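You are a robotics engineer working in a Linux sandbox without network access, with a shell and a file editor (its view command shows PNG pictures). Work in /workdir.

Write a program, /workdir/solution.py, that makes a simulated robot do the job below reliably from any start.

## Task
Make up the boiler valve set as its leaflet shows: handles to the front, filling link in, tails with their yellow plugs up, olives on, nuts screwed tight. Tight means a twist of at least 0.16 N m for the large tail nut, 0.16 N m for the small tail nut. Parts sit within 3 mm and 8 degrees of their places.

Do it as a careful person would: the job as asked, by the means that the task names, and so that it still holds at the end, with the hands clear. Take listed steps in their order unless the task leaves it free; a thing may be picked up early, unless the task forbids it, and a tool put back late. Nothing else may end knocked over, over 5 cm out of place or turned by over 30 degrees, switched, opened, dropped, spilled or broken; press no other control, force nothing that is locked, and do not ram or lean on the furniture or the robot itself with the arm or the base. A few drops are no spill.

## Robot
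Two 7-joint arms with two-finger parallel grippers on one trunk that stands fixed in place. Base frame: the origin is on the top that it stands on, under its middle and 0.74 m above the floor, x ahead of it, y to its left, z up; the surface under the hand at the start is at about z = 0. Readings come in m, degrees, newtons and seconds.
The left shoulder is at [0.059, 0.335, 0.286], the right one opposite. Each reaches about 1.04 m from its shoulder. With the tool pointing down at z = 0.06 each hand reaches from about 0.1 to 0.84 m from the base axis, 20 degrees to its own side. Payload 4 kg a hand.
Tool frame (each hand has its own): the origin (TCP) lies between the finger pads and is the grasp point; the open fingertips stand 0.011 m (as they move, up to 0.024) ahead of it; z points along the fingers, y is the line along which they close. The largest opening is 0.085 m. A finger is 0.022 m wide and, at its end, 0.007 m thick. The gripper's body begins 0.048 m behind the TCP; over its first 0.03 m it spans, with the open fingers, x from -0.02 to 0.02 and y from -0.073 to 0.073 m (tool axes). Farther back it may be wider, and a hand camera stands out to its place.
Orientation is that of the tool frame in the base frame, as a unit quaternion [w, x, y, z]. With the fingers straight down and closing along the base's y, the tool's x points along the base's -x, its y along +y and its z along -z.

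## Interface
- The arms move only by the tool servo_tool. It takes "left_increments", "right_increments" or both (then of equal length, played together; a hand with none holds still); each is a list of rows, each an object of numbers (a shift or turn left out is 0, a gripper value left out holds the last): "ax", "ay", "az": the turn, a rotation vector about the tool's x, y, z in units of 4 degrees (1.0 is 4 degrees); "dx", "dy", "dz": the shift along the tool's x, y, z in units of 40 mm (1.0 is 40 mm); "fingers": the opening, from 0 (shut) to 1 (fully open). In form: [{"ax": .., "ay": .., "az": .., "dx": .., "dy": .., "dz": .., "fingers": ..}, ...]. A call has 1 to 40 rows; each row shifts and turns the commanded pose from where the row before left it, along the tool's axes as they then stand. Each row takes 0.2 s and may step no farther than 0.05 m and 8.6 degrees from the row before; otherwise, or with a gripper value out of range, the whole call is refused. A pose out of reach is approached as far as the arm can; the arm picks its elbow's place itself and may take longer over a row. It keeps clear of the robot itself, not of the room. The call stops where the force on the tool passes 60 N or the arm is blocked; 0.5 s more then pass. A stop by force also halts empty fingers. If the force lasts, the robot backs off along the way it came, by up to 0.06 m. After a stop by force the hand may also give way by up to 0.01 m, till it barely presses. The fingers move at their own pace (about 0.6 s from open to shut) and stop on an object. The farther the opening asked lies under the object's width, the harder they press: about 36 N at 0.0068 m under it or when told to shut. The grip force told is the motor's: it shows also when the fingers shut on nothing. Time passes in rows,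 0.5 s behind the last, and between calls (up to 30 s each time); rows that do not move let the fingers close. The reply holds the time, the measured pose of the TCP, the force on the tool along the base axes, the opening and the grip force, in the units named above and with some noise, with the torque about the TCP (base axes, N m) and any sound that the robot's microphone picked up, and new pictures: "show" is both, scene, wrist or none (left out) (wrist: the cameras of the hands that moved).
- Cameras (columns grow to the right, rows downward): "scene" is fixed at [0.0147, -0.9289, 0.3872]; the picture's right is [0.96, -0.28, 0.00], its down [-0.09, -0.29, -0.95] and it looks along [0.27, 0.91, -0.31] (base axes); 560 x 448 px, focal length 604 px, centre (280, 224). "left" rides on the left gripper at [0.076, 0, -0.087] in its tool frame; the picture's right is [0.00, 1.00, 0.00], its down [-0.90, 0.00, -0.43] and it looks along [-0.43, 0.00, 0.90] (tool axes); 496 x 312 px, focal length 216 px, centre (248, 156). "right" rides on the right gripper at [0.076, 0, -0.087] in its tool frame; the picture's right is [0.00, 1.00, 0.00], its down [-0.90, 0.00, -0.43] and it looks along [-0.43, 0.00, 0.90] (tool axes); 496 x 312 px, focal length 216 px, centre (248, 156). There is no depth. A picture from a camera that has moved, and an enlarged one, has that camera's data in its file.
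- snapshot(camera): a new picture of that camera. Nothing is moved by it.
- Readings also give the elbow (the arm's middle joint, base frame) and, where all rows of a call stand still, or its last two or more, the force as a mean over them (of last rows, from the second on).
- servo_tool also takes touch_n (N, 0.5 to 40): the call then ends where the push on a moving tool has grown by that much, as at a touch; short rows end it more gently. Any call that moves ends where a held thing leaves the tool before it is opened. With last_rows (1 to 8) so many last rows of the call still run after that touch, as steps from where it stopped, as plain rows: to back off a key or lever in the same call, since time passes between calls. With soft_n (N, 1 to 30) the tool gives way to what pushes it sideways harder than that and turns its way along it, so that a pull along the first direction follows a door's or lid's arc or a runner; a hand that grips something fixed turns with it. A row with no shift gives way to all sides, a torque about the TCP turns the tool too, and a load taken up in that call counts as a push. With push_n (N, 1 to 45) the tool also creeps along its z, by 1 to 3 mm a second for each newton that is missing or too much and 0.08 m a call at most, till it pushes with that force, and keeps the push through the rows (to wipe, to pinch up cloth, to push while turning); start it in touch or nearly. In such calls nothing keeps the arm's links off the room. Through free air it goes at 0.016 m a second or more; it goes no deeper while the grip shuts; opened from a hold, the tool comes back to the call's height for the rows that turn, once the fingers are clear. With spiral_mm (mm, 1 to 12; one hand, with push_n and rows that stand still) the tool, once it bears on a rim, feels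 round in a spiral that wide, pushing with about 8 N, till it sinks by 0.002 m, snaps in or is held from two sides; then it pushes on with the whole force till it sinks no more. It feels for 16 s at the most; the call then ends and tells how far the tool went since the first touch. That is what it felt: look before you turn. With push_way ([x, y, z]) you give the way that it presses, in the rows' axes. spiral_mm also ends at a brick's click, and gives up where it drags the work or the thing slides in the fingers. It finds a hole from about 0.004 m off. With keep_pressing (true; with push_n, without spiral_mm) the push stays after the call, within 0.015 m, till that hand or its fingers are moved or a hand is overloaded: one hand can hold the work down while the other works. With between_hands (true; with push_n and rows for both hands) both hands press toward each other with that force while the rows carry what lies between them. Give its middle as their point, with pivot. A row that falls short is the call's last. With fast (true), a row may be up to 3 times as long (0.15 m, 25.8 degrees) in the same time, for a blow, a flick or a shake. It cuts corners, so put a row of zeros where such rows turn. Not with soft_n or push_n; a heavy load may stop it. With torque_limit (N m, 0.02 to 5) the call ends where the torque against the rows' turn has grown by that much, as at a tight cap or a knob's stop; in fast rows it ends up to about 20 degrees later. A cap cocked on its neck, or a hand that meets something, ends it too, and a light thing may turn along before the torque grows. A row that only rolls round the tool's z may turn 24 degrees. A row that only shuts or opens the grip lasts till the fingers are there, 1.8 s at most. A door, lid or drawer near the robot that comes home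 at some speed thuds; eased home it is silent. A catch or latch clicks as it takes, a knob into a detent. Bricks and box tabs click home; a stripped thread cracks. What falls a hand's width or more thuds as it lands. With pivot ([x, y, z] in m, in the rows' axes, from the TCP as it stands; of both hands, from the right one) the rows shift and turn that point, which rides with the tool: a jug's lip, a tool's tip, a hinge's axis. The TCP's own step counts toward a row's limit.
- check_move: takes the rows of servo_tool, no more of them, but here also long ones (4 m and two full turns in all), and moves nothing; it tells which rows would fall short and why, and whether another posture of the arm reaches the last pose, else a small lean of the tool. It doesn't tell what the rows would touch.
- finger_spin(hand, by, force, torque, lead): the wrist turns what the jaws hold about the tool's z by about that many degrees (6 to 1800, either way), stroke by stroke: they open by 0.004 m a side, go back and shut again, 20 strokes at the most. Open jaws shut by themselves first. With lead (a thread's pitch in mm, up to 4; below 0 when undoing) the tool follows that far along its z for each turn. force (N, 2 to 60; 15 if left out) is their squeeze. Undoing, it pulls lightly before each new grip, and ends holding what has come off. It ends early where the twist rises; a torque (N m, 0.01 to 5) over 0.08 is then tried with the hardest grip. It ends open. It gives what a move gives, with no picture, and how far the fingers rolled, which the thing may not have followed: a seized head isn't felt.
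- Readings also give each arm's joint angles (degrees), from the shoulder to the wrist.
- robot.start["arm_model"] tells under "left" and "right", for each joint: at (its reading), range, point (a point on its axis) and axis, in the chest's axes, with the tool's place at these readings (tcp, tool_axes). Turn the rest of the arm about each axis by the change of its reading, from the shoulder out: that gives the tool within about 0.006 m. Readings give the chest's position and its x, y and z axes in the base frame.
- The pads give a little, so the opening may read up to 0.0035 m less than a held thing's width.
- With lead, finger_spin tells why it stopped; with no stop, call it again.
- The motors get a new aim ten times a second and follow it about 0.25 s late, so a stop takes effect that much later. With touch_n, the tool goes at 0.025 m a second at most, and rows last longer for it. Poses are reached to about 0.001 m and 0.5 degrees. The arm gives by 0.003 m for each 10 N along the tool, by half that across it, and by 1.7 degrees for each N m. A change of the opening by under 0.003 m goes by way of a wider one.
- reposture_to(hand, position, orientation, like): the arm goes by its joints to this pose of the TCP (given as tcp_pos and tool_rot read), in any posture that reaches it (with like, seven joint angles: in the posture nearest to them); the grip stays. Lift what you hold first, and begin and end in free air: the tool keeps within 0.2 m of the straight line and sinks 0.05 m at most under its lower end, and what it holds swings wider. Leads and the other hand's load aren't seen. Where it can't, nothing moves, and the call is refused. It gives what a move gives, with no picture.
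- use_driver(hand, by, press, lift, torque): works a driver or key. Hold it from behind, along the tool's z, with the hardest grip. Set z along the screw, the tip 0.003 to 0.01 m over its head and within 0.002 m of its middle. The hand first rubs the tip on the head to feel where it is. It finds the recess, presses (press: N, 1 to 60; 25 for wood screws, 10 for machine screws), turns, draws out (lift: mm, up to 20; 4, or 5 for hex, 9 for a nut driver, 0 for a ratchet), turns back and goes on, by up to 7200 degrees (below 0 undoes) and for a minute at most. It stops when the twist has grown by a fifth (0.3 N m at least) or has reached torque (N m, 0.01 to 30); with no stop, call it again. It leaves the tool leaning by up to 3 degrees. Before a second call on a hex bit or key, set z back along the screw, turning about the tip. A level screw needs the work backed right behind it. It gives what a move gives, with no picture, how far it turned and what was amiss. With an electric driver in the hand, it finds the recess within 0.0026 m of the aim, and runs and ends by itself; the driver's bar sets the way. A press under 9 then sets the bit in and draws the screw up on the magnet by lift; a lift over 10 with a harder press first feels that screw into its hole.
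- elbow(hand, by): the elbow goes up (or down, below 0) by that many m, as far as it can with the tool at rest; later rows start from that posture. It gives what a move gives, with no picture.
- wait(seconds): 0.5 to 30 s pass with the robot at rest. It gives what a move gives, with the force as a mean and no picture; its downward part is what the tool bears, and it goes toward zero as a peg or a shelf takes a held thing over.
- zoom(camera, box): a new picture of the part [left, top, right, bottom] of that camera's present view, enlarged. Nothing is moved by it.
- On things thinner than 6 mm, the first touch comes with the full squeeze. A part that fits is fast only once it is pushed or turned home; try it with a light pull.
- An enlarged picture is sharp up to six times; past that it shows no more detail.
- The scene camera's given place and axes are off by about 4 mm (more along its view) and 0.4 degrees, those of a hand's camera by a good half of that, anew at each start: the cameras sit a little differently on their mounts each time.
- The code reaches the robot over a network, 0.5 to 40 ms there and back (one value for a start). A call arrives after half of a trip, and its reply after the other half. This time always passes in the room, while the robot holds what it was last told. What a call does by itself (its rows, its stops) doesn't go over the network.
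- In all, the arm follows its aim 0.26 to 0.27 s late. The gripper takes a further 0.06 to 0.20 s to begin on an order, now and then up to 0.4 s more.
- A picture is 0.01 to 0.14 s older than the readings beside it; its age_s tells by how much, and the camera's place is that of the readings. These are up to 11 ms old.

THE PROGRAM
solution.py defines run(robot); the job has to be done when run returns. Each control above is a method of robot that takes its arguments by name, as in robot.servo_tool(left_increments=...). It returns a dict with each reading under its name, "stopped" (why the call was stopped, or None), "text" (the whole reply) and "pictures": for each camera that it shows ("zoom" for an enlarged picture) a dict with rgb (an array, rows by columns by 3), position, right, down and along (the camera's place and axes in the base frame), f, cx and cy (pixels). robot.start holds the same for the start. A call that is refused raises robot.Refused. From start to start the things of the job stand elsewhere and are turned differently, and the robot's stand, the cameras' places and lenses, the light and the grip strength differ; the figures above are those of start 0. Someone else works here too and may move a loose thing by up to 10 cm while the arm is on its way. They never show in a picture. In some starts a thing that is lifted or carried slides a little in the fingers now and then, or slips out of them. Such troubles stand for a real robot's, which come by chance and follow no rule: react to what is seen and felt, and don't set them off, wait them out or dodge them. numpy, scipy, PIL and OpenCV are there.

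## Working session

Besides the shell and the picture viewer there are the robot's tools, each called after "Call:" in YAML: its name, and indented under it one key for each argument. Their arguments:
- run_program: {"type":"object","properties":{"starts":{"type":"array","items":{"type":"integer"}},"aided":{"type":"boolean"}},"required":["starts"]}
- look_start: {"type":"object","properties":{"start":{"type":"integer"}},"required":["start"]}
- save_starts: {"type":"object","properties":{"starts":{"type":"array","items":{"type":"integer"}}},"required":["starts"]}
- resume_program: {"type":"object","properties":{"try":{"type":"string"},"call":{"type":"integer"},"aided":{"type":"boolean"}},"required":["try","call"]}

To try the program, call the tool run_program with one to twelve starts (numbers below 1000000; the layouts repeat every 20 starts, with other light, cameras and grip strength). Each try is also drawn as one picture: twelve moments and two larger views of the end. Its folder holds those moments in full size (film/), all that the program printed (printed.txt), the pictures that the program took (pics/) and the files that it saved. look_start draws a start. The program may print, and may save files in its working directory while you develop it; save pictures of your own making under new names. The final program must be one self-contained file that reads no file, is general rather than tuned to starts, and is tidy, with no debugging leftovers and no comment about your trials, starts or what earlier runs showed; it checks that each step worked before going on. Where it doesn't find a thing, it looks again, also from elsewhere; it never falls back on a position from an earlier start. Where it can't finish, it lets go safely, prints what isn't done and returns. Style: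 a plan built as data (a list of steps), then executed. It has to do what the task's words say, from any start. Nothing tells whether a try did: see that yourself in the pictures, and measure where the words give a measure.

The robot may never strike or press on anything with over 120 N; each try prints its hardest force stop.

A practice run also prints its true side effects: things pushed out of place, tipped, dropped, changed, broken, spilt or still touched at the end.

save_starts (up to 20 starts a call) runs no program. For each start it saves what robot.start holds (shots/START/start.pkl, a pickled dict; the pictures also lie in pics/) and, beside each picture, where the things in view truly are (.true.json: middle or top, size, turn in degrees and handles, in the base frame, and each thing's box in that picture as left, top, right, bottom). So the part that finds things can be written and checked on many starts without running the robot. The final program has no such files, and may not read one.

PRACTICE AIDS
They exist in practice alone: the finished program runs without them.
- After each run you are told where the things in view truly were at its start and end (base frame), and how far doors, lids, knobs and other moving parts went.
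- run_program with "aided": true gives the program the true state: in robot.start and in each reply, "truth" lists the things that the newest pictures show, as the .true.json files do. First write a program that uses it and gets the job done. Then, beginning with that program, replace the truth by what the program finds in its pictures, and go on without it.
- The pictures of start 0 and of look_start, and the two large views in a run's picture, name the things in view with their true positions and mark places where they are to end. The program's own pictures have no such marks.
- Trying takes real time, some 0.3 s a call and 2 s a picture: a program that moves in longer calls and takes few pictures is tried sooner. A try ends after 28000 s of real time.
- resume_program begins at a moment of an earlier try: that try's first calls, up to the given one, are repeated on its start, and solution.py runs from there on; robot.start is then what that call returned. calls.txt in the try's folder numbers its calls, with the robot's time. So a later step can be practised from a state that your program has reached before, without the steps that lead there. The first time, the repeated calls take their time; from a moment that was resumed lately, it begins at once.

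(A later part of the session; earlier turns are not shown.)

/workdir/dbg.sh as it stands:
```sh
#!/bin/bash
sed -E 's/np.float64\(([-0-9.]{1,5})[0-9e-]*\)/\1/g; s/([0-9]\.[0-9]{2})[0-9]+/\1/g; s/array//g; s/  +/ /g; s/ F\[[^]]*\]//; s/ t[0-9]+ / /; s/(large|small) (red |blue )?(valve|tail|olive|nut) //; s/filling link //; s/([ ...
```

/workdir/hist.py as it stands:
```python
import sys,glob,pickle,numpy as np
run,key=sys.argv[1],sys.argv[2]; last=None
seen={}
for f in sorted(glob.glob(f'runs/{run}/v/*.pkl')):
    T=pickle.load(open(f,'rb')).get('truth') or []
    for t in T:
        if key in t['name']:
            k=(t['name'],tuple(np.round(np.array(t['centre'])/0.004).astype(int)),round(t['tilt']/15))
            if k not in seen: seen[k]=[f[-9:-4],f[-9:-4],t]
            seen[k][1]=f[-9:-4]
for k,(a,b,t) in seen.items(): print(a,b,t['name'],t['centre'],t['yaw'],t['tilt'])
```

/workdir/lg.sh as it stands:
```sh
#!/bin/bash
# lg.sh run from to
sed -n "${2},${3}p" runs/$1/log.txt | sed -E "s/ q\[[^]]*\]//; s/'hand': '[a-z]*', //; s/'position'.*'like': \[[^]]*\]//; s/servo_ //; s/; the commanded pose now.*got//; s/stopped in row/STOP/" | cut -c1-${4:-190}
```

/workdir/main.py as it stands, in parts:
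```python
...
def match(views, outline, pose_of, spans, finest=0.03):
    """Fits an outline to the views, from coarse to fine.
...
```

```bash
cd /workdir && ./dbg.sh 032_start53 150 | sed -n '8,$p' | grep -v "slide\|hover\|down w\|target\|seated" | head -60
```

```text
#77 confirm w43.7 ([348, 268, 92], ([0.35, 0.27, 0.09], 10.0))
#83 gripped w22.7 err[ 0.1 -0.2 0. ] yaw-80.0 tilt0
#86 carry w22.7 0.0
#87 trouble w0.0 the held thing left the tool; the commanded pose is now the measured one
#99 confirm w42.9 ([347, 267, 92], ([0.35, 0.27, 0.09], 10.64))
#107 gripped w22.6 err[-0.8 -0.1 0. ] yaw-79.0 tilt0
#110 carry w22.6 0.0
#111 trouble w0.1 the held thing left the tool; the commanded pose is now the measured one
#131 confirm w43.3 ([315, 152, 92], None)
#131 trouble w43.3 the small red valve is not to be seen standing on its board
#145 confirm w43.6 ([436, 282, 92], ([0.44, 0.28, 0.09], 9.80))
#149 gripped w22.7 err[ 0.8 0.2 -0. ] yaw-80.0 tilt1
#152 carry w22.7 0.0
#180 confirm w46.1 ([416, 396, 92], ([0.42, 0.4 , 0.09], 10.24))
#187 gripped w26.1 err[ 0.1 -0.1 0. ] yaw-80.0 tilt0
#190 carry w26.1 0.0
#224 strays w85.1 ([326, 165, 216], [([384, 154, 7.61], 108, 0.71)]
 truth [[359, 187, 23], 108)]
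#239 examined w85.1 ([384, 153, 8.83], 108, 0.74)
#246 rescue w37.7 ([378, 164, 29], -59, 0)
 truth [[359, 187, 23], 108)]
#248 trouble w37.7 something is in the way of the small red valve
#266 strays w85.2 ([326, 165, 216], [([384, 153, 8.57], 108, 0.71)]
 truth [[359, 187, 23], 108)]
#281 examined w85.2 ([384, 153, 8.4 ], 108, 0.73)
#288 rescue w46.4 ([357, 198, 41], -59, 4)
 truth [[359, 187, 23], 108)]
#298 gripped w30.0 err[-28.6 29.6 45] yaw128.0 tilt107
#301 carry w30.0 0.0
#322 strays w85.3 ([578, 349, 0. ], [([571, 395, 8.59], 97, 0.71)]
 truth [[575, 352, 17], 96)]
#337 examined w85.3 ([571, 395, 9.68], 96, 0.71)
#340 rescue w36.1 ([571, 395, 26], -91, 48)
 truth [[575, 352, 17], 96)]
#345 gripped w21.9 err[ 3.4 -42.4 38] yaw-16.0 tilt97
#348 carry w19.3 0.0
#349 trouble w0.0 the held thing left the tool; the commanded pose is now the measured one
#366 strays w85.2 ([570, 394, 133], [([569, 397, 9.83], 96, 0.69)]
 truth [[574, 354, 17], 97)]
#381 examined w85.2 ([569, 398, 8.56], 97, 0.7)
#384 rescue w36.2 ([569, 397, 25], -92, 48)
 truth [[574, 354, 17], 97)]
#390 gripped w22.1 err[ 3.5 -42.8 39] yaw-17.0 tilt97
#393 carry w19.3 0.0
#414 strays w85.2 ([578, 349, 0. ], [([580, 357, 87], 1, 0.69)]
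 truth [[583, 353, 44], 0)]
#429 examined w85.2 ([580, 357, 86], 0, 0.68)
#432 confirm w43.7 ([580, 357, 87], ([0.58, 0.36, 0.09], 118.8))
#442 gripped w22.5 err[ 0.8 -0.5 0. ] yaw28.0 tilt0
#445 carry w22.5 0.0
#446 trouble w0.0 the held thing left the tool; the commanded pose is now the measured one
#460 strays w85.1 ([505, 266, 216], []
 truth [[685, 399, 17], 96)]
#475 strays w85.1 ([578, 349, 0. ], []
 truth [[685, 399, 17], 96)]
#490 strays w85.1 ([326, 165, 216], []
 truth [[685, 399, 17], 96)]
#511 confirm w43.8 ([314, 152, 92], None)
#514 confirm w43.8 ([326, 142, 92], None)
#529 strays w85.2 ([334, 279, 50], []
```

```bash
cd /workdir && python3 - <<'E'
import glob,re,collections
tot=collections.Counter(); out=collections.Counter()
for f in sorted(glob.glob('runs/03[12]_start*/dbg.txt')+glob.glob('runs/029_start*/dbg.txt')):
    seq=[]; 
    for l in open(f):
        m=re.match(r'#(\d+) t\d+ (.*?) (gripped|trouble|hover|slide) w([0-9.]+)(.*)',l)
        if not m: continue
        fam=m.group(2).split()[-1][0].replace('l','k')
        if m.group(3)=='gripped': seq.append(fam); tot[fam]+=1
        elif m.group(3)=='trouble' and ('held thing' in l or 'slipped' in l) and seq: seq[-1]=seq[-1].upper()+'!'; out[fam]+=1
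        elif m.group(3) in('hover','slide') and seq:
            s=re.search(r'\] \((?:np.float64\()?([-0-9.e]+)\)?, ([0-9.]+)\)',l)
            if s and float(s.group(1))>2 and float(s.group(2))>0.33: seq[-1]+='%d'%round(float(s.group(1)))
    print(f[5:16],' '.join(seq))
print(tot,out)
E
./lg.sh 032_start53 83 88 170;./lg.sh 032_start53 441 446 170
```

```text
029_start21 v3 v v v5 k t t t t o o o o n n n n
029_start22 v16 v v v k t T! t t t o o o o n6 N! n
029_start23 v v v v k t t t t o o o o n n n n
029_start25 v v v v6 k t t t t o o o o n n n n
031_start40 v v v v k t t t t o o o o n n n n
031_start41 v v v v k t t t t o o o O!
031_start42 v v v v k t t t t o o o o n n n n
031_start43 v v v v k k t t t t t t o o o o n n n n n
031_start44 v v v v k t t t2 t o o o o
031_start45 v v14 v v V! v k t t t t o o o o o N! n n n n n
031_start46 v v v v2 k t t t
031_start47 V! V4! v v K! t t t
031_start48 v v v v v k t t t o o o o
031_start49 v v v v k k t t t t5 t
031_start50 v v v v k t t t t o o o
031_start51 v V!!!! v
032_start52 v v v v k t t t t o o o o n n n n
032_start53 v V! V! v v v V! v V!
032_start54 v v v v v v v k t t t t
032_start55 v v v v v v v v k t t t t o o o o o
032_start56 v v v v k k
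032_start57 v v v v k k t t t t o o o o o o
032_start58 v v v v v v v v v v v v v v v v v v v v v v v
032_start59 v v v v v v k t t t t t t t t t t t t t t t t t t t
032_start60 v v v v v v v v v v v v v v v v v v v v v v v v v v v v
032_start61 v v v v k k
032_start62 v v v v k k t t t t o o o o o O!
032_start63 v v v v V! v v v v v v v v v v v v v v v v v v v v v k
Counter({'v': 193, 't': 100, 'o': 69, 'n': 38, 'k': 30}) Counter({'v': 12, 'n': 2, 'o': 2, 't': 1, 'k': 1})
#83 131.7 l n1  p[348.3, 267.9, 81.1] F[-0.1, -0.2, 0.3] T[-0.01, -0.02, 0.01] w22.7 g27.3 J[8, 23, -5, 132, 4, 26, -26]  
#84 132.5 l n1  p[348.3, 267.9, 81.1] F[-0.9, 0.2, 0.1] T[-0.01, -0.02, 0.03] w22.7 g26.8 J[8, 23, -5, 132, 4, 26, -26]  
#85 zoom {'camera': 'left', 'box': [121, 108, 375, 268]}
#86 133.8 l n3 {'touch_n': 6} p[347.7, 268.1, 95.1] F[0.0, 0.3, -1.4] T[0.0, 0.01, 0.01] w22.7 g26.8 J[7, 20, -6, 131, 3, 29, -25]  
#87 136.4 l n15  p[331.6, 184.0, 217.9] F[-0.2, 0.3, 0.1] T[-0.09, 0.0, -0.03] w0.0 g21.9 J[16, 7, -13, 117, 2, 56, -37] STOP 11 (left hand): the held thing left the tool
#88 137.6 l n3  p[332.0, 185.5, 218.0] F[-0.4, -0.3, 0.5] T[-0.02, -0.01, 0.0] w0.0 g21.7 J[16, 7, -13, 117, 2, 56, -37]  
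#441 638.6 l n1  p[581.0, 358.1, 76.3] F[0.2, 0.7, -0.7] T[0.01, 0.01, 0.02] w43.7 g0.1 J[19, 47, 37, 90, -32, 55, -90]  
#442 639.8 l n1  p[580.9, 357.9, 76.1] F[-0.1, 1.2, -0.1] T[0.0, 0.01, 0.01] w22.5 g26.8 J[19, 47, 37, 90, -32, 55, -90]  
#443 640.5 l n1  p[580.9, 357.9, 76.1] F[-0.5, -0.1, -0.8] T[0.03, -0.02, 0.0] w22.5 g26.5 J[19, 47, 37, 90, -32, 55, -90]  
#444 zoom {'camera': 'left', 'box': [121, 108, 375, 268]}
#445 641.8 l n3 {'touch_n': 6} p[581.3, 358.0, 91.0] F[-0.1, -0.7, -3.0] T[0.02, 0.0, -0.04] w22.5 g26.6 J[19, 46, 38, 89, -31, 56, -91]  
#446 644.9 l n24  p[504.5, 263.3, 217.1] F[-0.4, -1.9, -0.9] T[0.23, 0.0, 0.01] w0.0 g20.1 J[32, 26, 35, 95, -16, 64, -80] STOP 13 (left hand): the held thing left the to
```

```bash
cd /workdir && for s in 58 59 60 63 54; do echo == $s; ./dbg.sh 032_start$s 110 | grep "set down\|does not stand" | head -12; done
```

```text
== 58
#297 set down w22.9 (0, 0, [1.1 , -0.35, 0.66])
#441 set down w26.1 (-47, -111, [0.64, 1.16, -8.12])
#571 set down w26.0 (-87, -90, [0.51, -0.7 , 4.21])
#650 set down w25.9 (96, 90, [0.03, 0.42, 4.09])
#695 set down w26.0 (94, 90, [0.3 , 0.15, 4.65])
#745 set down w26.2 (95, 90, [-0.39, -0.53, 4.05])
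#792 set down w26.1 (95, 90, [-1.05, -1.69, 4.88])
#836 set down w25.7 (94, 90, [0.46, 0.27, 4.58])
at place 1: the large red valve does not stand up
#840 trouble w45.3 the large red valve does not stand up
#884 set down w26.1 (97, 90, [0.46, 0.67, 5.16])
#932 set down w26.1 (97, 90, [-0.13, 2.02, 4.45])
== 59
#234 set down w19.5 (28, -5, [0.71, -0.03, 3.48])
#637 set down w14.8 (114, -90, [0.26, 0.9 , 0.75])
#728 set down w14.7 (-51, 153, [0.56, 1.23, 21])
#774 set down w15.0 (8, -36, [-1.34, -0.87, -0.02])
#835 set down w14.7 (8, -32, [0.46, -0.76, -0.04])
#883 set down w14.7 (6, -42, [-0.85, -0.32, -0.05])
#931 set down w14.9 (6, -41, [-0.88, -0.89, 0.09])
at place 3: the small tail does not stand up
#935 trouble w35.5 the small tail does not stand up
#978 set down w15.0 (4, -40, [-0.46, -0.76, -0.1 ])
#1037 set down w14.7 (6, -36, [0.92, -0.36, -0.11])
#1085 set down w14.9 (0, -49, [-1.07, 0.14, 0.09])
== 60
#254 set down w26.0 (-95, -90, [1.42, -0.55, 14])
#304 set down w25.6 (-37, -131, [0.9 , -0.39, 1.05])
#393 set down w39.5 (-100, -90, [0.85, 1.4 , 4.75])
#439 set down w26.0 (-47, -120, [0.18, -1.08, 0.47])
#488 set down w26.0 (6, 40, [0.27, -1.7 , -0.27])
#536 set down w26.2 (8, 34, [-1.24, 0.54, -0.11])
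#584 set down w25.9 (4, 39, [0.07, -0.11, -0.2 ])
at place 1: the large red valve does not stand up
#588 trouble w45.5 the large red valve does not stand up
#631 set down w26.0 (-1, 49, [0.54, -1.43, 0.3 ])
#678 set down w26.1 (9, 29, [0.05, -0.41, -0.02])
#726 set down w25.7 (6, 38, [-0.16, -1.1 , -0.25])
== 63
#354 set down w26.2 (-90, -90, [0.26, 0.21, 12])
#404 set down w25.6 (-45, -118, [-0.15, -0.87, -6.2 ])
#458 set down w26.9 (-89, -90, [0.76, -0.7 , 7.25])
#504 set down w25.7 (-45, -100, [0.23, -1.7 , -4.28])
#550 set down w25.7 (-44, 80, [-0.23, 0.61, -4.2 ])
at place 4: the large blue valve does not stand up
#554 trouble w45.4 the large blue valve does not stand up
#599 set down w25.6 (-46, -107, [-1.09, -0.58, -4.46])
#647 set down w25.7 (-44, 81, [1.37, -0.92, -4.74])
#692 set down w25.4 (-46, 150, [0.45, 0.87, -4.02])
#731 set down w25.4 (-44, -101, [0.34, -0.95, -2.87])
#780 set down w26.7 (-89, -90, [0.66, -0.58, 6.94])
== 54
#288 set down w25.8 (97, 90, [0.34, -0.49, 4.05])
#334 set down w26.0 (-47, -120, [0.59, 2.29, 0.57])
```

```bash
cd /workdir && ./dbg.sh 032_start62 140 | sed -n '/DROP 11/,$p' | grep -v "slide\|hover\|down w\|target\|seated\|carry\|at place\|confirm.*None\|examined w[0-9.]* $" | head -64; python3 hist.py 032_start62 "tail board";  python3 hist.py 032_start62 "leaflet"
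```

```text
DROP 11 plain 0.10
#550 trouble w0.3 dropped
#574 confirm w37.9 ([230, -198, 32], ([0.23, -0.2 , 0.03], 0.0))
#579 trouble w15.0 the fingers did not close on the small olive
#643 trouble w37.2 the small olive is not to be seen standing on its board
#706 trouble w45.2 the large olive is not to be seen standing on its board
#720 strays w85.3 ([238, -258, 155], [([227, -196, 24], 0, 0.87), ([232, -258, 24], 0, 0.86), ([236, -320, 32], 0, 0.81), ([240, -382, 32], 
 truth [[258, -269, 21], 180)]
#731 examined w85.3 ([228, -197, 24], 0, 0.74)
#741 rescue w30.3 ([226, -198, 44], 40, -10)
 truth [[258, -269, 21], 180)]
#745 gripped w16.6 err[ 30.2 -72.1 0. ] yaw-129.0 tilt180
#750 trouble w0.0 the arm was blocked; the commanded pose is now the measured one
#767 strays w85.2 ([334, -288, 75], [([316, -347, 24], 0, 0.85), ([293, -289, 24], 0, 0.84), ([300, -383, 24], 0, 0.74), ([338, -404, 32], 0
 truth [[300, -384, 21], 180)]
#782 examined w85.2 ([317, -347, 24], 0, 0.76)
#785 confirm w38.0 ([317, -347, 24], ([0.32, -0.35, 0.02], -157.93))
#793 gripped w16.7 err[-16.5 -35.6 0. ] yaw-101.0 tilt180
#798 trouble w0.0 the held thing left the tool; the commanded pose is now the measured one
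#812 strays w85.1 ([315, -335, 219], [([253, -347, 24], 0, 0.87), ([227, -291, 24], 0, 0.86), ([280, -402, 32], 0, 0.76), ([307, -458, 32], 
 truth [[582, -394, 4], 180)]
#827 examined w85.1 ([254, -346, 24], 0, 0.74)
#834 trouble w85.1 there is no bare table to set a part down on
#850 strays w85.1 ([315, -335, 219], [([254, -347, 24], 0, 0.85), ([226, -291, 24], 0, 0.84), ([280, -402, 32], 0, 0.73), ([307, -458, 32], 
 truth []
#865 examined w85.1 ([253, -346, 24], 0, 0.74)
#872 trouble w85.3 there is no bare table to set a part down on
#888 strays w85.3 ([315, -335, 219], [([254, -347, 24], 0, 0.84), ([280, -402, 32], 0, 0.75), ([307, -458, 32], 0, 0.71), ([366, -224, 24], 
 truth []
#903 examined w85.3 ([253, -346, 24], 0, 0.76)
#910 trouble w85.3 there is no bare table to set a part down on
#926 strays w85.3 ([315, -335, 219], [([254, -347, 24], 0, 0.86), ([280, -402, 32], 0, 0.76), ([307, -458, 32], 0, 0.7), ([227, -292, 32], 0
 truth []
#941 examined w85.3 ([253, -346, 24], 0, 0.73)
#948 trouble w85.2 there is no bare table to set a part down on
#964 strays w85.2 ([315, -335, 219], [([227, -291, 24], 0, 0.84), ([280, -402, 32], 0, 0.75), ([307, -458, 32], 0, 0.7), ([366, -223, 24], 0
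 truth []
#975 examined w85.2 ([227, -290, 24], 0, 0.72)
#982 trouble w85.2 there is no bare table to set a part down on
#998 strays w85.2 ([315, -335, 219], [([227, -291, 24], 0, 0.84), ([281, -402, 32], 0, 0.74), ([307, -458, 32], 0, 0.7), ([366, -224, 24], 0
 truth []
#1009 examined w85.2 ([227, -291, 24], 0, 0.72)
#1016 trouble w85.1 there is no bare table to set a part down on
#1032 strays w85.1 ([296, -132, 181], [([292, -139, 7. ], 0, 0.62)]
 truth [[292, -141, 4], 0)]
#1047 examined w85.1 ([291, -140, 7. ], 0, 0.81)
#1051 trouble w85.1 there is no bare table to set a part down on
#1067 strays w85.1 ([296, -132, 181], [([289, -140, 7. ], 0, 0.62)]
 truth [[292, -141, 4], 0)]
#1082 examined w85.1 ([291, -140, 7. ], 0, 0.79)
#1086 trouble w85.1 there is no bare table to set a part down on
#1102 strays w85.1 ([296, -132, 181], [([291, -141, 7. ], 0, 0.62)]
 truth [[292, -141, 4], 0)]
#1117 examined w85.1 ([291, -140, 7. ], 0, 0.79)
#1121 trouble w85.1 there is no bare table to set a part down on
#1137 strays w85.1 ([296, -132, 181], [([290, -141, 7. ], 0, 0.63)]
 truth [[292, -141, 4], 0)]
#1152 examined w85.1 ([291, -140, 7. ], 0, 0.81)
#1159 rescue w38.7 ([291, -140, 25], -62, 0)
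 truth [[292, -141, 4], 0)]
#1164 trouble w0.1 the fingers did not close on the large olive
#1174 felt w21.4 False
#1189 strays w84.7 ([296, -132, 181], []
 truth [[361, -156, 4], 0)]
0129l 0747r tail board [0.309, -0.286, 0.016] -86.0 0
0762r 0795r tail board [0.398, -0.35, 0.016] -69.0 0
0802r 1412r tail board [0.335, -0.343, 0.016] -64.0 0
0005r 0738r valve set leaflet [0.564, -0.083, 0.133] -87.0 0
0795r 1402r valve set leaflet [0.593, -0.081, 0.133] -87.0 0
```

```bash
cd /workdir && for s in 56 61; do ./dbg.sh 032_start$s 170 | sed -n '/DROP 4/,$p' | grep -v "slide\|hover\|down w\|target\|seated\|carry\|at place\|confirm.*None\|examined w[0-9.]* $" | head -18; done; ./dbg.sh 032_start54 150 | sed -n '/^#6[0-9][0-9] /,$p' | head -8
```

```text
DROP 4 odd 0.09
#208 trouble w0.0 dropped
#213 trouble w85.2 the right arm did not get through: out of reach
#232 trouble w39.9 the filling link is not to be seen standing on its board
#253 strays w85.2 ([283, 276, 143], [([265, 267, 26], 85, 0.26)]
 truth [[279, 262, 26], 85)]
#268 examined w85.1 ([265, 265, 26], 85, 0.43)
#275 rescue w85.0 ([286, 260, 31], -13, -8)
 truth [[279, 262, 26], 85)]
#280 gripped w81.3 err[13.4 -3.1 0.5] yaw-104.0 tilt86
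#302 strays w85.2 ([591, 294, 0. ], [([585, 284, 17], 85, 0.37)]
 truth [[589, 298, 9], 85)]
#332 strays w85.2 ([283, 276, 143], []
 truth [[589, 298, 9], 85)]
#359 strays w85.2 ([335, 230, 50], []
 truth [[589, 298, 9], 85)]
#374 strays w85.2 ([515, 230, 50], [([585, 284, 17], 85, 0.32)]
 truth [[589, 298, 9], 85)]
DROP 4 odd 0.09
#204 trouble w0.1 dropped
#231 trouble w39.7 the filling link is not to be seen standing on its board
#252 strays w85.1 ([279, 223, 142], [([307, 222, 36], 0, 0.22)]
 truth [[295, 221, 26], 85)]
#296 strays w85.1 ([334, 229, 50], [([309, 221, 26], 85, 0.22)]
 truth [[295, 221, 26], 85)]
#311 examined w85.1 ([309, 223, 26], 85, 0.43)
#318 rescue w85.1 ([285, 219, 34], 10, -28)
 truth [[295, 221, 26], 85)]
#324 gripped w81.7 err[-13.4 -2.2 0.5] yaw-79.0 tilt85
#348 strays w85.4 ([578, 299, 0. ], [([574, 300, 44], 0, 0.3)]
 truth [[576, 300, 23], 0)]
#378 strays w85.4 ([279, 223, 142], []
 truth [[576, 300, 23], 0)]
#407 strays w85.4 ([334, 229, 50], []
 truth [[576, 300, 23], 0)]
#422 strays w85.4 ([514, 229, 50], [([574, 299, 44], 0, 0.27)]
#614 strays w85.3 ([405, -566, 254], [([294, -600, 11], 91, 0.65)]
 truth [[339, -600, 11], 90), [335, -21, 135], 0)]
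#629 examined w85.3 ([294, -600, 11], 91, 0.7)
#640 confirm w41.7 ([320, -336, 97], None)
#643 confirm w41.7 ([388, -334, 97], None)
#662 strays w85.3 ([334, -420, 50], [([294, -600, 10], 91, 0.72)]
 truth [[339, -600, 11], 90), [335, -21, 135], 0)]
#675 examined w85.3 ([294, -600, 11], 90, 0.69)
```

```bash
cd /workdir && ls && wc -l parts/*.py && cat parts/10_core.py parts/20_view.py
```

```text
__pycache__
ba.py
ba2.py
ba3.py
build.py
cal0.pkl
dbg.sh
dev.py
devrun.py
drop.py
dropplan.py
droptest.py
ed.py
exp.py
hist.py
lg.sh
main.py
mont.py
odd.py
odd2.py
parts
pics
rec.py
runs
sh.py
shots
solution.py
start0
t1.py
t10.py
t11.py
t12.py
t13.py
t14.py
t15.py
t16.py
t2.py
t3.py
t4.py
t5.py
t6.py
t7.py
t8.py
t9.py
tmp
   75 parts/10_core.py
  191 parts/20_view.py
  181 parts/30_arm.py
   79 parts/40_jig.py
  190 parts/50_parts.py
  278 parts/55_strays.py
  627 parts/60_job.py
 1621 total
"""Makes up the boiler valve set: valves, filling link, tails, olives and nuts, in the leaflet's order."""
from contextlib import suppress
from copy import copy
from dataclasses import dataclass
from itertools import chain, combinations, groupby, islice, product

import cv2
import numpy as np
from scipy.ndimage import distance_transform_edt, gaussian_filter1d, maximum_filter
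from scipy.optimize import least_squares
from scipy.spatial.transform import Rotation

MM = 0.001
UP = np.array([0.0, 0.0, 1.0])


class Trouble(Exception):
    """A step did not come out as it should."""


class Missing(Trouble):
    """A part was looked for everywhere and not found."""


# ---------------------------------------------------------------- geometry

def turn(axis, degrees):
    axis = np.asarray(axis, float)
    return Rotation.from_rotvec(axis / np.linalg.norm(axis) * np.radians(degrees)).as_matrix()


def down(yaw, pitch=0.0):
    """Tool axes with the fingers down and the camera towards `yaw` degrees, pitched about the closing axis."""
    return turn(UP, yaw) @ np.diag([1.0, -1.0, -1.0]) @ turn((0, 1, 0), pitch)


def heading(degrees):
    return np.array([np.cos(np.radians(degrees)), np.sin(np.radians(degrees)), 0.0])


def bearing(vector):
    return float(np.degrees(np.arctan2(vector[1], vector[0])))


def wrap(degrees, period=360.0):
    return (degrees + period / 2) % period - period / 2


def at_height(point, z):
    return np.array([point[0], point[1], z])


def apart(a, b):
    """Distance seen from above."""
    return float(np.hypot(a[0] - b[0], a[1] - b[1]))


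def unit(vectors):
    return vectors / np.maximum(np.linalg.norm(vectors, axis=-1, keepdims=True), 1e-9)


def rotvec(axes):
    return np.degrees(Rotation.from_matrix(axes).as_rotvec())


def from_rotvec(degrees):
    return Rotation.from_rotvec(np.radians(degrees)).as_matrix()


def yaw_and_lean(axes):
    """Splits tool axes into the turn about the vertical and the lean (a rotation vector) that follows it."""
    across = np.cross(-UP, axes[:, 2])
    lean = from_rotvec(across * np.degrees(np.arccos(np.clip(-axes[2, 2], -1, 1))) / max(np.linalg.norm(across), 1e-9))
    yaw = bearing((lean.T @ axes)[:, 0])
    return yaw, rotvec(down(yaw).T @ axes)


# ---------------------------------------------------------------- pictures

CAMERA_PLACE = np.array([0.0757, 0.0, -0.0873])
CAMERA_AXES = turn((0, 1, 0), -25.5) @ np.array([[0.0, -1.0, 0.0], [1.0, 0.0, 0.0], [0.0, 0.0, 1.0]])


class View:
    """A hand camera's picture with its pose; `mount` corrects the camera's seat (shift and turn)."""

    def __init__(self, picture, tcp, width, mount):
        told = np.stack([picture["right"], picture["down"], picture["along"]], axis=1)
        self.tool = Rotation.from_matrix(told).as_matrix() @ CAMERA_AXES.T
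        self.tcp, self.width = np.array(tcp), width
        self.rgb = np.asarray(picture["rgb"], np.float32)
        self.f, self.centre = picture["f"], np.array([picture["cx"], picture["cy"]])
        self.seat(mount)

    def seat(self, mount):
        self.eye = self.tcp + self.tool @ (CAMERA_PLACE + mount[:3])
        self.axes = self.tool @ from_rotvec(mount[3:]) @ CAMERA_AXES

    def project(self, points):
        local = (np.asarray(points) - self.eye) @ self.axes
        return self.centre + self.f * local[..., :2] / np.maximum(local[..., 2:], 1e-4)

    def rays(self, pixels):
        flat = (np.asarray(pixels, float) - self.centre) / self.f
        return np.concatenate([flat, np.ones(flat.shape[:-1] + (1,))], axis=-1) @ self.axes.T

    def on_level(self, pixels, z):
        rays = self.rays(pixels)
        return self.eye + rays * (z - self.eye[2]) / rays[..., 2:]

    def inside(self, pixels, margin=1.0):
        rows, columns = self.rgb.shape[:2]
        return np.all((pixels > margin) & (pixels < np.array([columns, rows]) - margin), axis=-1)

    def crop(self, point, radius, grain):
        """The part of the picture around the point, shrunk till a pixel spans `grain` there."""
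        span = np.linalg.norm(point - self.eye) / self.f
        scale, middle = min(1.0, span / grain), self.project(point)
        size = np.array(self.rgb.shape[1::-1])
        left, top = np.clip(middle - 1.3 * radius / span, 0, size - 16).astype(int)
        right, bottom = np.clip(middle + 1.3 * radius / span, (left + 16, top + 16), size).astype(int)
        part = copy(self)
        part.rgb = cv2.resize(self.rgb[top:bottom, left:right], None, fx=scale, fy=scale, interpolation=cv2.INTER_AREA)
        part.f, part.centre = self.f * scale, (self.centre - (left, top)) * scale
        return part

    def sample(self, points, image=None):
        """Colours at the given points in space."""
        pixels = (self.project(points) - 0.5).astype(np.float32)
        grid = pixels.reshape(-1, pixels.shape[-2], 2)
        image = self.rgb if image is None else image
        values = cv2.remap(image, grid[..., 0], grid[..., 1], cv2.INTER_CUBIC, borderMode=cv2.BORDER_REPLICATE)
        return values.reshape(pixels.shape[:-1] + image.shape[2:])


class Plan:
    """A view redrawn as seen from straight above, true to scale at one height."""

    def __init__(self, view, middle, half, step):
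        xs, ys = (np.arange(-h, h + step / 2, step) for h in np.broadcast_to(half, 2))
        self.step = step
        self.points = np.asarray(middle) + np.stack(np.meshgrid(xs, ys, [0.0], indexing="ij"), axis=-1)[:, :, 0]
        self.rgb = np.clip(view.sample(self.points), 0, 255)
        self.seen = view.inside(view.project(self.points))
        self.edges = edge_field(self.rgb, 1.0) * self.seen[..., None]

    def follows(self, outline, yaw=0.0):
        """For each place, how well the outline would follow edges if it stood there."""
        points, ways = (rows @ turn(UP, yaw).T for rows in (outline.points / self.step, outline.ways))
        reach = int(np.abs(points[:, :2]).max()) + 3
        along, across = (np.exp(-(np.arange(-reach, reach + 1) - points[:, [k]]) ** 2) for k in (0, 1))
        twice = 2 * np.arctan2(ways[:, [1]], -ways[:, [0]])
        kernels = ((along * wave(twice)).T @ across / (np.pi * len(points)) for wave in (np.cos, np.sin))
        return sum(cv2.filter2D(self.edges[..., k], -1, kernel.astype(np.float32), borderType=cv2.BORDER_CONSTANT)
                   for k, kernel in enumerate(kernels))

    def peaks(self, score, least, spacing):
        """Local bests of a score map, best first, as (place, score)."""
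        best = (score == maximum_filter(score, 2 * int(spacing / self.step) + 1)) & (score > least)
        return sorted(zip(self.points[best], score[best].tolist()), key=lambda found: -found[1])


def edge_field(rgb, blur):
    """Edge direction (as twice its angle), with a strength that levels off so that glints do not rule."""
    smooth = cv2.GaussianBlur(np.sqrt(np.maximum(rgb, 0) + 8), (0, 0), blur)
    du, dv = (cv2.Scharr(smooth, cv2.CV_32F, *order) * blur / 32 for order in ((1, 0), (0, 1)))
    strength = (du * du + dv * dv).sum(-1)
    twice = np.stack([(du * du - dv * dv).sum(-1), 2 * (du * dv).sum(-1)], axis=-1)
    return (twice / (np.sqrt(strength + 0.01) * (np.sqrt(strength) + 0.5))[..., None]).astype(np.float32)


class Outline:
    """Points on a part's edges with the edges' directions, in the part's own frame."""

    def __init__(self, points, ways):
        self.points, self.ways = np.asarray(points, float), np.asarray(ways, float)

    def only(self, keep):
        return Outline(self.points[keep], self.ways[keep])

    def moved(self, shift, axes=np.eye(3)):
        return Outline(np.asarray(shift) + self.points @ axes.T, self.ways @ axes.T)


def joined(outlines):
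    outlines = list(outlines)
    return Outline(np.vstack([each.points for each in outlines]), np.vstack([each.ways for each in outlines]))


def circle(radius, count=60):
    angles = np.linspace(0, 2 * np.pi, count, endpoint=False)
    cos, sin = np.cos(angles), np.sin(angles)
    return Outline(radius * np.c_[cos, sin, 0 * cos], np.c_[-sin, cos, 0 * cos])


def rings(*radii):
    return joined(circle(radius * MM) for radius in radii)


def stroke(start, end, count=12):
    start, end = np.asarray(start, float), np.asarray(end, float)
    way = (end - start) / np.linalg.norm(end - start)
    return Outline(np.linspace(start, end, count), np.tile(way, (count, 1)))


def agreement(view, edges, points, ways):
    """How well the picture's edges run along the given ones, point by point."""
    pixels = view.project(points)
    du, dv = np.moveaxis(view.project(points + ways * 0.2 * MM) - pixels, -1, 0)
    grid = (pixels - 0.5).astype(np.float32).reshape(-1, pixels.shape[-2], 2)
    found = cv2.remap(edges, grid[..., 0], grid[..., 1], cv2.INTER_LINEAR).reshape(pixels.shape)
    return (found[..., 0] * (dv * dv - du * du) - found[..., 1] * 2 * du * dv) / (du * du + dv * dv + 1e-12)


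def match(views, outline, pose_of, spans, finest=0.03):
    """Fits an outline to the views, from coarse to fine.

    pose_of turns rows of parameters, scaled so that 1 moves the outline by about a millimetre, into
    places and axes. The search covers +-spans. Gives the best parameters and their score (0 to 1).
    """
    spans = np.asarray(spans, float)
    best = np.zeros((1, len(spans)))
    pixel = np.linalg.norm(pose_of(best)[0][0] - views[0].eye) / views[0].f / MM
    step = max(0.3, (np.prod(2 * spans) / 6000) ** (1 / len(spans)))
    offsets = [np.arange(-np.ceil(span / step), np.ceil(span / step) + 1) for span in spans]
    blur = None
    while True:
        if blur != (blur := max(1.0, 0.6 * step / pixel)):
            fields = [edge_field(view.rgb, blur) for view in views]
        grid = np.stack(np.meshgrid(*offsets), axis=-1).reshape(-1, len(spans))
        trials = (best[:, None] + grid * step).reshape(-1, len(spans))
        places, axes = pose_of(trials)
        axes = np.swapaxes(axes, -1, -2)
        points, ways = np.broadcast_arrays(places[:, None] + outline.points @ axes, outline.ways @ axes)
        scores = np.mean([agreement(view, edges, points, ways).mean(-1) for view, edges in zip(views, fields)], axis=0)
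        order = np.argsort(-scores)
        if step < finest:
            return trials[order[0]], float(scores[order[0]])
        best = trials[order[:1]]
        for trial in trials[order[:300]]:
            if len(best) < (5 if step > 0.2 else 1) and np.abs(best - trial).max(1).min() > 2.5 * step:
                best = np.r_[best, [trial]]
        step, offsets = step / 2, [np.arange(-2, 3)] * len(spans)


def match_level(views, outline, place, reach, yaw=0.0, swing=0.0):
    """Place and yaw of an upright part of known height, searched within `reach` and `swing`, and how sure that is."""
    scale = np.degrees(MM / np.abs(outline.points[:, :2]).max())

    def pose_of(rows):
        yaws = yaw + scale * rows[:, 2:].sum(1, keepdims=True)
        return place + np.c_[rows[:, :2], np.zeros(len(rows))] * MM, from_rotvec(yaws * UP)

    best, score = match(views, outline, pose_of, [reach / MM] * 2 + [swing / scale] * (swing > 0))
    return place + np.r_[best[:2], 0] * MM, yaw + scale * best[2:].sum(), score


HUES = {"red": (0, 12, 0.28), "blue": (222, 20, 0.3), "green": (150, 25, 0.5), "yellow": (43, 16, 0.62),
        "brass": (38, 32, 0.22)}


def coloured(rgb, colour):
    """Which pixels have this colour."""
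    middle, spread, least = HUES[colour]
    hue, saturation, value = np.moveaxis(cv2.cvtColor(np.clip(rgb, 0, 255).astype(np.float32), cv2.COLOR_RGB2HSV), -1, 0)
    return (np.abs(wrap(hue - middle)) < spread) & (saturation > least) & (value > 35)
```

```bash
cd /workdir && cat parts/30_arm.py parts/40_jig.py
```

```text
# ---------------------------------------------------------------- arms

FULL_OPENING = 0.085
FINGER_WIDTH = 0.022
WRIST_BACK = 0.325
CROSSING = 0.26
FINGER_BALLS = np.array([(0, 5, 13, 9), (0, 10, -8, 12), (0, 18, -29, 16)]) * MM
BODY_BALLS = np.array([(0, 42, -50, 20), (0, 50, -77, 23), (0, 0, -65, 22), (76, 0, -87, 26), (0, 0, -115, 42),
                       (0, 0, -170, 48), (0, 0, -240, 50), (0, 0, -325, 62), (0, 0, -400, 62)]) * MM


def fingertip(width):
    """How far the fingertips stand ahead of the TCP at this opening."""
    return 0.024 - 0.0569 + np.sqrt(0.0572 ** 2 - (width / 2 - 0.0058) ** 2)


def hand_balls(width):
    """Balls (middle and radius, in the tool's frame) that fill the hand and the wrist at this opening."""
    half = np.vstack([FINGER_BALLS + (0, width / 2, 0, 0), BODY_BALLS])
    return np.vstack([half, half * (1, -1, 1, 1)])


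class Arm:
    def __init__(self, robot, side, shared):
        self.robot, self.side, self.shared = robot, side, shared
        self.mount = np.zeros(6)
        model = robot.start["arm_model"][side]
        self.way = 1 if side == "left" else -1
        self.shoulder = np.array(model["point"][1]) + np.array(robot.start["chest position"])
        self.aim = self.pose()

    def reading(self, name):
        return self.shared["reply"][f"{self.side}_{name}"]

    def pose(self):
        w, x, y, z = self.reading("tool_rot")
        return np.array(self.reading("tcp_pos")), Rotation.from_quat([x, y, z, w]).as_matrix()

    @property
    def tcp(self):
        return self.pose()[0]

    @property
    def axes(self):
        return self.pose()[1]

    @property
    def width(self):
        return self.reading("width")

    def call(self, name, **arguments):
        try:
            return getattr(self.robot, name)(**arguments)
        except self.robot.Refused as refusal:
            raise Trouble(f"the {self.side} arm refused a move: {refusal}") from refusal

    def act(self, name, **arguments):
        self.shared["reply"] = self.call(name, **arguments)
        return self.shared["reply"]

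    def play(self, poses, width=None, rest=0, **options):
        """Runs through the poses, one row each. Tells whether a limit given in the options ended the move."""
        poses = list(poses)
        poses += [poses[-1] if poses else self.aim] * rest
        for first in range(0, len(poses), 40):
            rows, (place, axes) = [], self.aim
            for next_place, next_axes in poses[first:first + 40]:
                values = np.r_[axes.T @ (next_place - place) / 0.04, rotvec(axes.T @ next_axes) / 4]
                rows.append(dict(zip(("dx", "dy", "dz", "ax", "ay", "az"), map(float, values))))
                if width is not None:
                    rows[-1]["fingers"] = float(np.clip(width / FULL_OPENING, 0, 1))
                place, axes = next_place, next_axes
            reply = self.act("servo_tool", **{f"{self.side}_increments": rows}, **options)
            self.aim = (place, axes)
            if reply["stopped"] or np.linalg.norm(self.tcp - place) > 0.02:
                self.aim = self.pose()
                if reply["stopped"] and {"touch_n", "torque_limit"} & set(options):
                    return reply["stopped"]
                raise Trouble(f"the {self.side} arm did not get through: {reply['stopped'] or 'out of reach'}")
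        return None

    def outward(self, place):
        return bearing(place - self.shoulder)

    def line(self, place, axes=None, step=0.04, swing=7.5, start=None):
        """Poses along a straight line from the present aim; the hand turns the way round that its wrist allows."""
        start = start or self.aim
        ends = []
        for end_place, end_axes in (start, (place, start[1] if axes is None else axes)):
            yaw, lean = yaw_and_lean(end_axes)
            ends.append(np.r_[end_place, self.outward(end_place) + wrap(yaw - self.outward(end_place)), lean])
        way = ends[1] - ends[0]
        count = max(1, int(np.ceil(max(np.linalg.norm(way[:3]) / step, np.linalg.norm(way[3:]) / swing))))
        stages = (ends[0] + way * k / count for k in range(1, count + 1))
        return [(stage[:3], down(stage[3]) @ from_rotvec(stage[4:])) for stage in stages]

    @property
    def yaw(self):
        outward = self.outward(self.tcp)
        return outward + wrap(yaw_and_lean(self.axes)[0] - outward)

    def rolling(self, yaw, step=20):
        """Poses that roll the upright hand from its present aim to this yaw."""
        start = self.yaw + wrap(yaw_and_lean(self.aim[1])[0] - self.yaw)
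        stages = np.linspace(start, yaw, 1 + max(1, int(np.ceil(abs(yaw - start) / step))))
        return [(self.aim[0], down(stage)) for stage in stages[1:]]

    def travel(self, place, axes, height, width=None):
        """Goes up to the height, across, and down to the place."""
        poses = [self.aim]
        if self.aim[0][2] < height - 2 * MM:
            poses += self.line(at_height(self.aim[0], height), step=0.02)
        poses += self.line(at_height(place, max(height, place[2])), axes, start=poses[-1])
        poses += self.line(place, step=0.025, start=poses[-1])
        return self.play(poses[1:], width)

    def cross(self, place, axes, width):
        """Takes the empty hand high over to the place by the joints, which also brings the elbow back on top."""
        if apart(self.aim[0], place) > 0.15 or abs(self.reading("joint angles")[2]) > 40:
            self.move(at_height(self.aim[0], max(self.aim[0][2], CROSSING)), step=0.03)
            outward, yaw = self.outward(place), yaw_and_lean(axes)[0]
            x, y, z, w = Rotation.from_matrix(axes).as_quat().tolist()
            with suppress(Trouble):
                self.act("reposture_to", hand=self.side, position=at_height(place, max(place[2], CROSSING)).tolist(),
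                         orientation=[w, x, y, z],
                         like=[-self.way * outward, 10, 0, 110, 0, 60, -self.way * wrap(yaw - outward)])
                self.aim = self.pose()
        return self.travel(place, axes, min(CROSSING, max(self.aim[0][2], place[2])), width)

    def lookout(self, x, y):
        """A place high over the table, as near to this one as the arm goes with ease."""
        out = np.array([np.clip(x, 0.16, 0.5), y, 0.29]) - self.shoulder
        return self.shoulder + out * min(1.0, 0.57 / np.linalg.norm(out))

    def reaches(self, point, yaw, pitch):
        """Whether the wrist would be neither too near the shoulder nor too far, nor turned too far round."""
        wrist = point - down(yaw, pitch)[:, 2] * WRIST_BACK
        return 0.268 < np.linalg.norm(wrist - self.shoulder) < 0.68 and abs(wrap(yaw - self.outward(point))) < 166

    def nearest_upright(self, point, yaw):
        """The tool's axes with the least pitch that lets the hand reach the point, or None."""
        pitches = sorted(range(-34, 35, 2), key=abs)
        return next((down(yaw, pitch) for pitch in pitches if self.reaches(point, yaw, pitch)), None)

    def move(self, place, axes=None, width=None, step=0.04, rest=0, **options):
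        return self.play(self.line(np.asarray(place, float), axes, step), width, rest, **options)

    def fingers(self, width):
        self.play([self.aim], width)
        return self.width

    def picture(self):
        self.play([], rest=1, show="wrist")
        return View(self.shared["reply"]["pictures"][self.side], self.tcp, self.width, self.mount)

    def close_up(self, point, radius):
        """An enlarged picture of a ball of this radius about the point."""
        self.play([], rest=1)
        lens = self.robot.start["pictures"][self.side]
        rows, columns = lens["rgb"].shape[:2]
        place, axes = self.pose()
        local = (axes.T @ (point - place) - CAMERA_PLACE - self.mount[:3]) @ CAMERA_AXES
        pixel = np.array([lens["cx"], lens["cy"]]) + lens["f"] * local[:2] / local[2]
        high = np.clip(lens["f"] * radius * np.linalg.norm(local) / local[2] ** 2, rows / 12, rows / 2)
        half = np.array([high * columns / rows, high])
        pixel = np.clip(pixel, half, np.array([columns, rows]) - half)
        box = [int(round(v)) for v in np.r_[pixel - half, pixel + half]]
        reply = self.call("zoom", camera=self.side, box=box)
        return View(reply["pictures"]["zoom"], place, self.width, self.mount)

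    def settle(self, place, axes, within=0.3 * MM, tries=6):
        """Goes to the pose and trims the aim until the hand really stands there, as seen from above."""
        self.move(place, axes, rest=1)
        for _ in range(tries):
            tcp, held = self.pose()
            lean = rotvec(axes @ held.T)
            if apart(place, tcp) < within and np.linalg.norm(lean) < 0.35:
                break
            self.play([(self.aim[0] + 0.6 * (place - tcp), from_rotvec(0.6 * lean) @ self.aim[1])])


# ---------------------------------------------------------------- the jig

JIG_TOP = 0.050
HOLE_PITCH = 0.066
HOLE_RADII = (0.0146, 0.0126, 0.0126, 0.0146)


@dataclass
class Jig:
    """`yaw` points from the jig's front to its back; its holes count from the left."""
    middle: np.ndarray
    yaw: float

    def hole(self, number):
        return self.middle + heading(self.yaw + 90) * (1.5 - number) * HOLE_PITCH


def spot_jig(view, tops):
    """The jig by the row of round tops that its four places show (height and outline of each), or None."""
    maps = []
    for height, outline in tops:
        plan = Plan(view, at_height(view.eye, height), (0.25, 0.3), MM)
        maps.append(np.sqrt(np.maximum(plan.follows(outline), 0)))
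    best, found = 0.0, None
    for yaw in np.arange(-45, 45, 0.5):
        total = 0
        for number, scores in enumerate(maps):
            dx, dy = Jig(np.zeros(3), yaw).hole(number)[:2] / plan.step
            total = total + cv2.warpAffine(scores, np.array([[1, 0, -dy], [0, 1, -dx]]), scores.shape[::-1])
        if total.max() > best:
            best, found = total.max(), Jig(at_height(plan.points.reshape(-1, 3)[total.argmax()], JIG_TOP), yaw)
    return found if best > 2.2 else None


def hole_middle(view, place, radius):
    """The pixel at the middle of one of the jig's holes, from its dark-to-light rim; None if it is hidden."""
    spokes = circle(1.0, count=72).points
    grey, pixel = view.rgb.mean(-1), np.linalg.norm(place - view.eye) / view.f
    fit = np.r_[place[:2], radius]
    for span in (8 * MM, 3 * MM, 2 * MM):
        steps = np.linspace(-span, span, 81)
        points = at_height(fit, JIG_TOP) + spokes[:, None] * (fit[2] + steps)[:, None]
        rise = gaussian_filter1d(view.sample(points, grey), 0.25 * MM / (steps[1] - steps[0]), axis=1, order=1)
        usable = view.inside(view.project(points)).all(1) & (rise.max(1) > 0.3 * np.median(rise.max(1)))
        if usable.sum() < 60:
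            return None
        rim = points[np.arange(len(points)), rise.argmax(1)][usable, :2]
        result = least_squares(lambda v: (np.linalg.norm(rim - v[:2], axis=1) - v[2]) / MM, fit,
                               loss="cauchy", f_scale=0.2, x_scale=MM)
        fit = result.x
    if np.mean(np.abs(result.fun) * MM < 0.55 * pixel) < 0.8 or abs(fit[2] - radius) > 1.5 * pixel:
        return None
    return view.project(at_height(fit, JIG_TOP))


def calibrate(views, jig):
    """Finds the camera's seat on the hand and the jig's place together, from views of the jig from all sides."""
    def jig_of(values):
        return Jig(np.r_[values[6:8], JIG_TOP], values[8])

    def misfit(values):
        for view in views:
            view.seat(values[:6])
        errors = [(view.project(jig_of(values).hole(number)) - pixel) / 0.15 for view, number, pixel in sightings]
        return np.r_[np.ravel(errors), values[:3] / (3 * MM), values[3:6] / 0.5]

    values = np.r_[np.zeros(6), jig.middle[:2], jig.yaw]
    for _ in range(2):
        sightings = [(view, number, hole_middle(view, jig_of(values).hole(number), radius))
                     for view in views for number, radius in enumerate(HOLE_RADII)]
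        sightings = [sighting for sighting in sightings if sighting[2] is not None]
        if len(sightings) < 2 * len(views):
            raise Trouble("the jig's holes cannot be made out")
        result = least_squares(misfit, values, loss="soft_l1", x_scale=[MM] * 3 + [0.3] * 3 + [MM, MM, 0.3])
        values = result.x
        misfit(values)
    return values[:6], jig_of(values)
```

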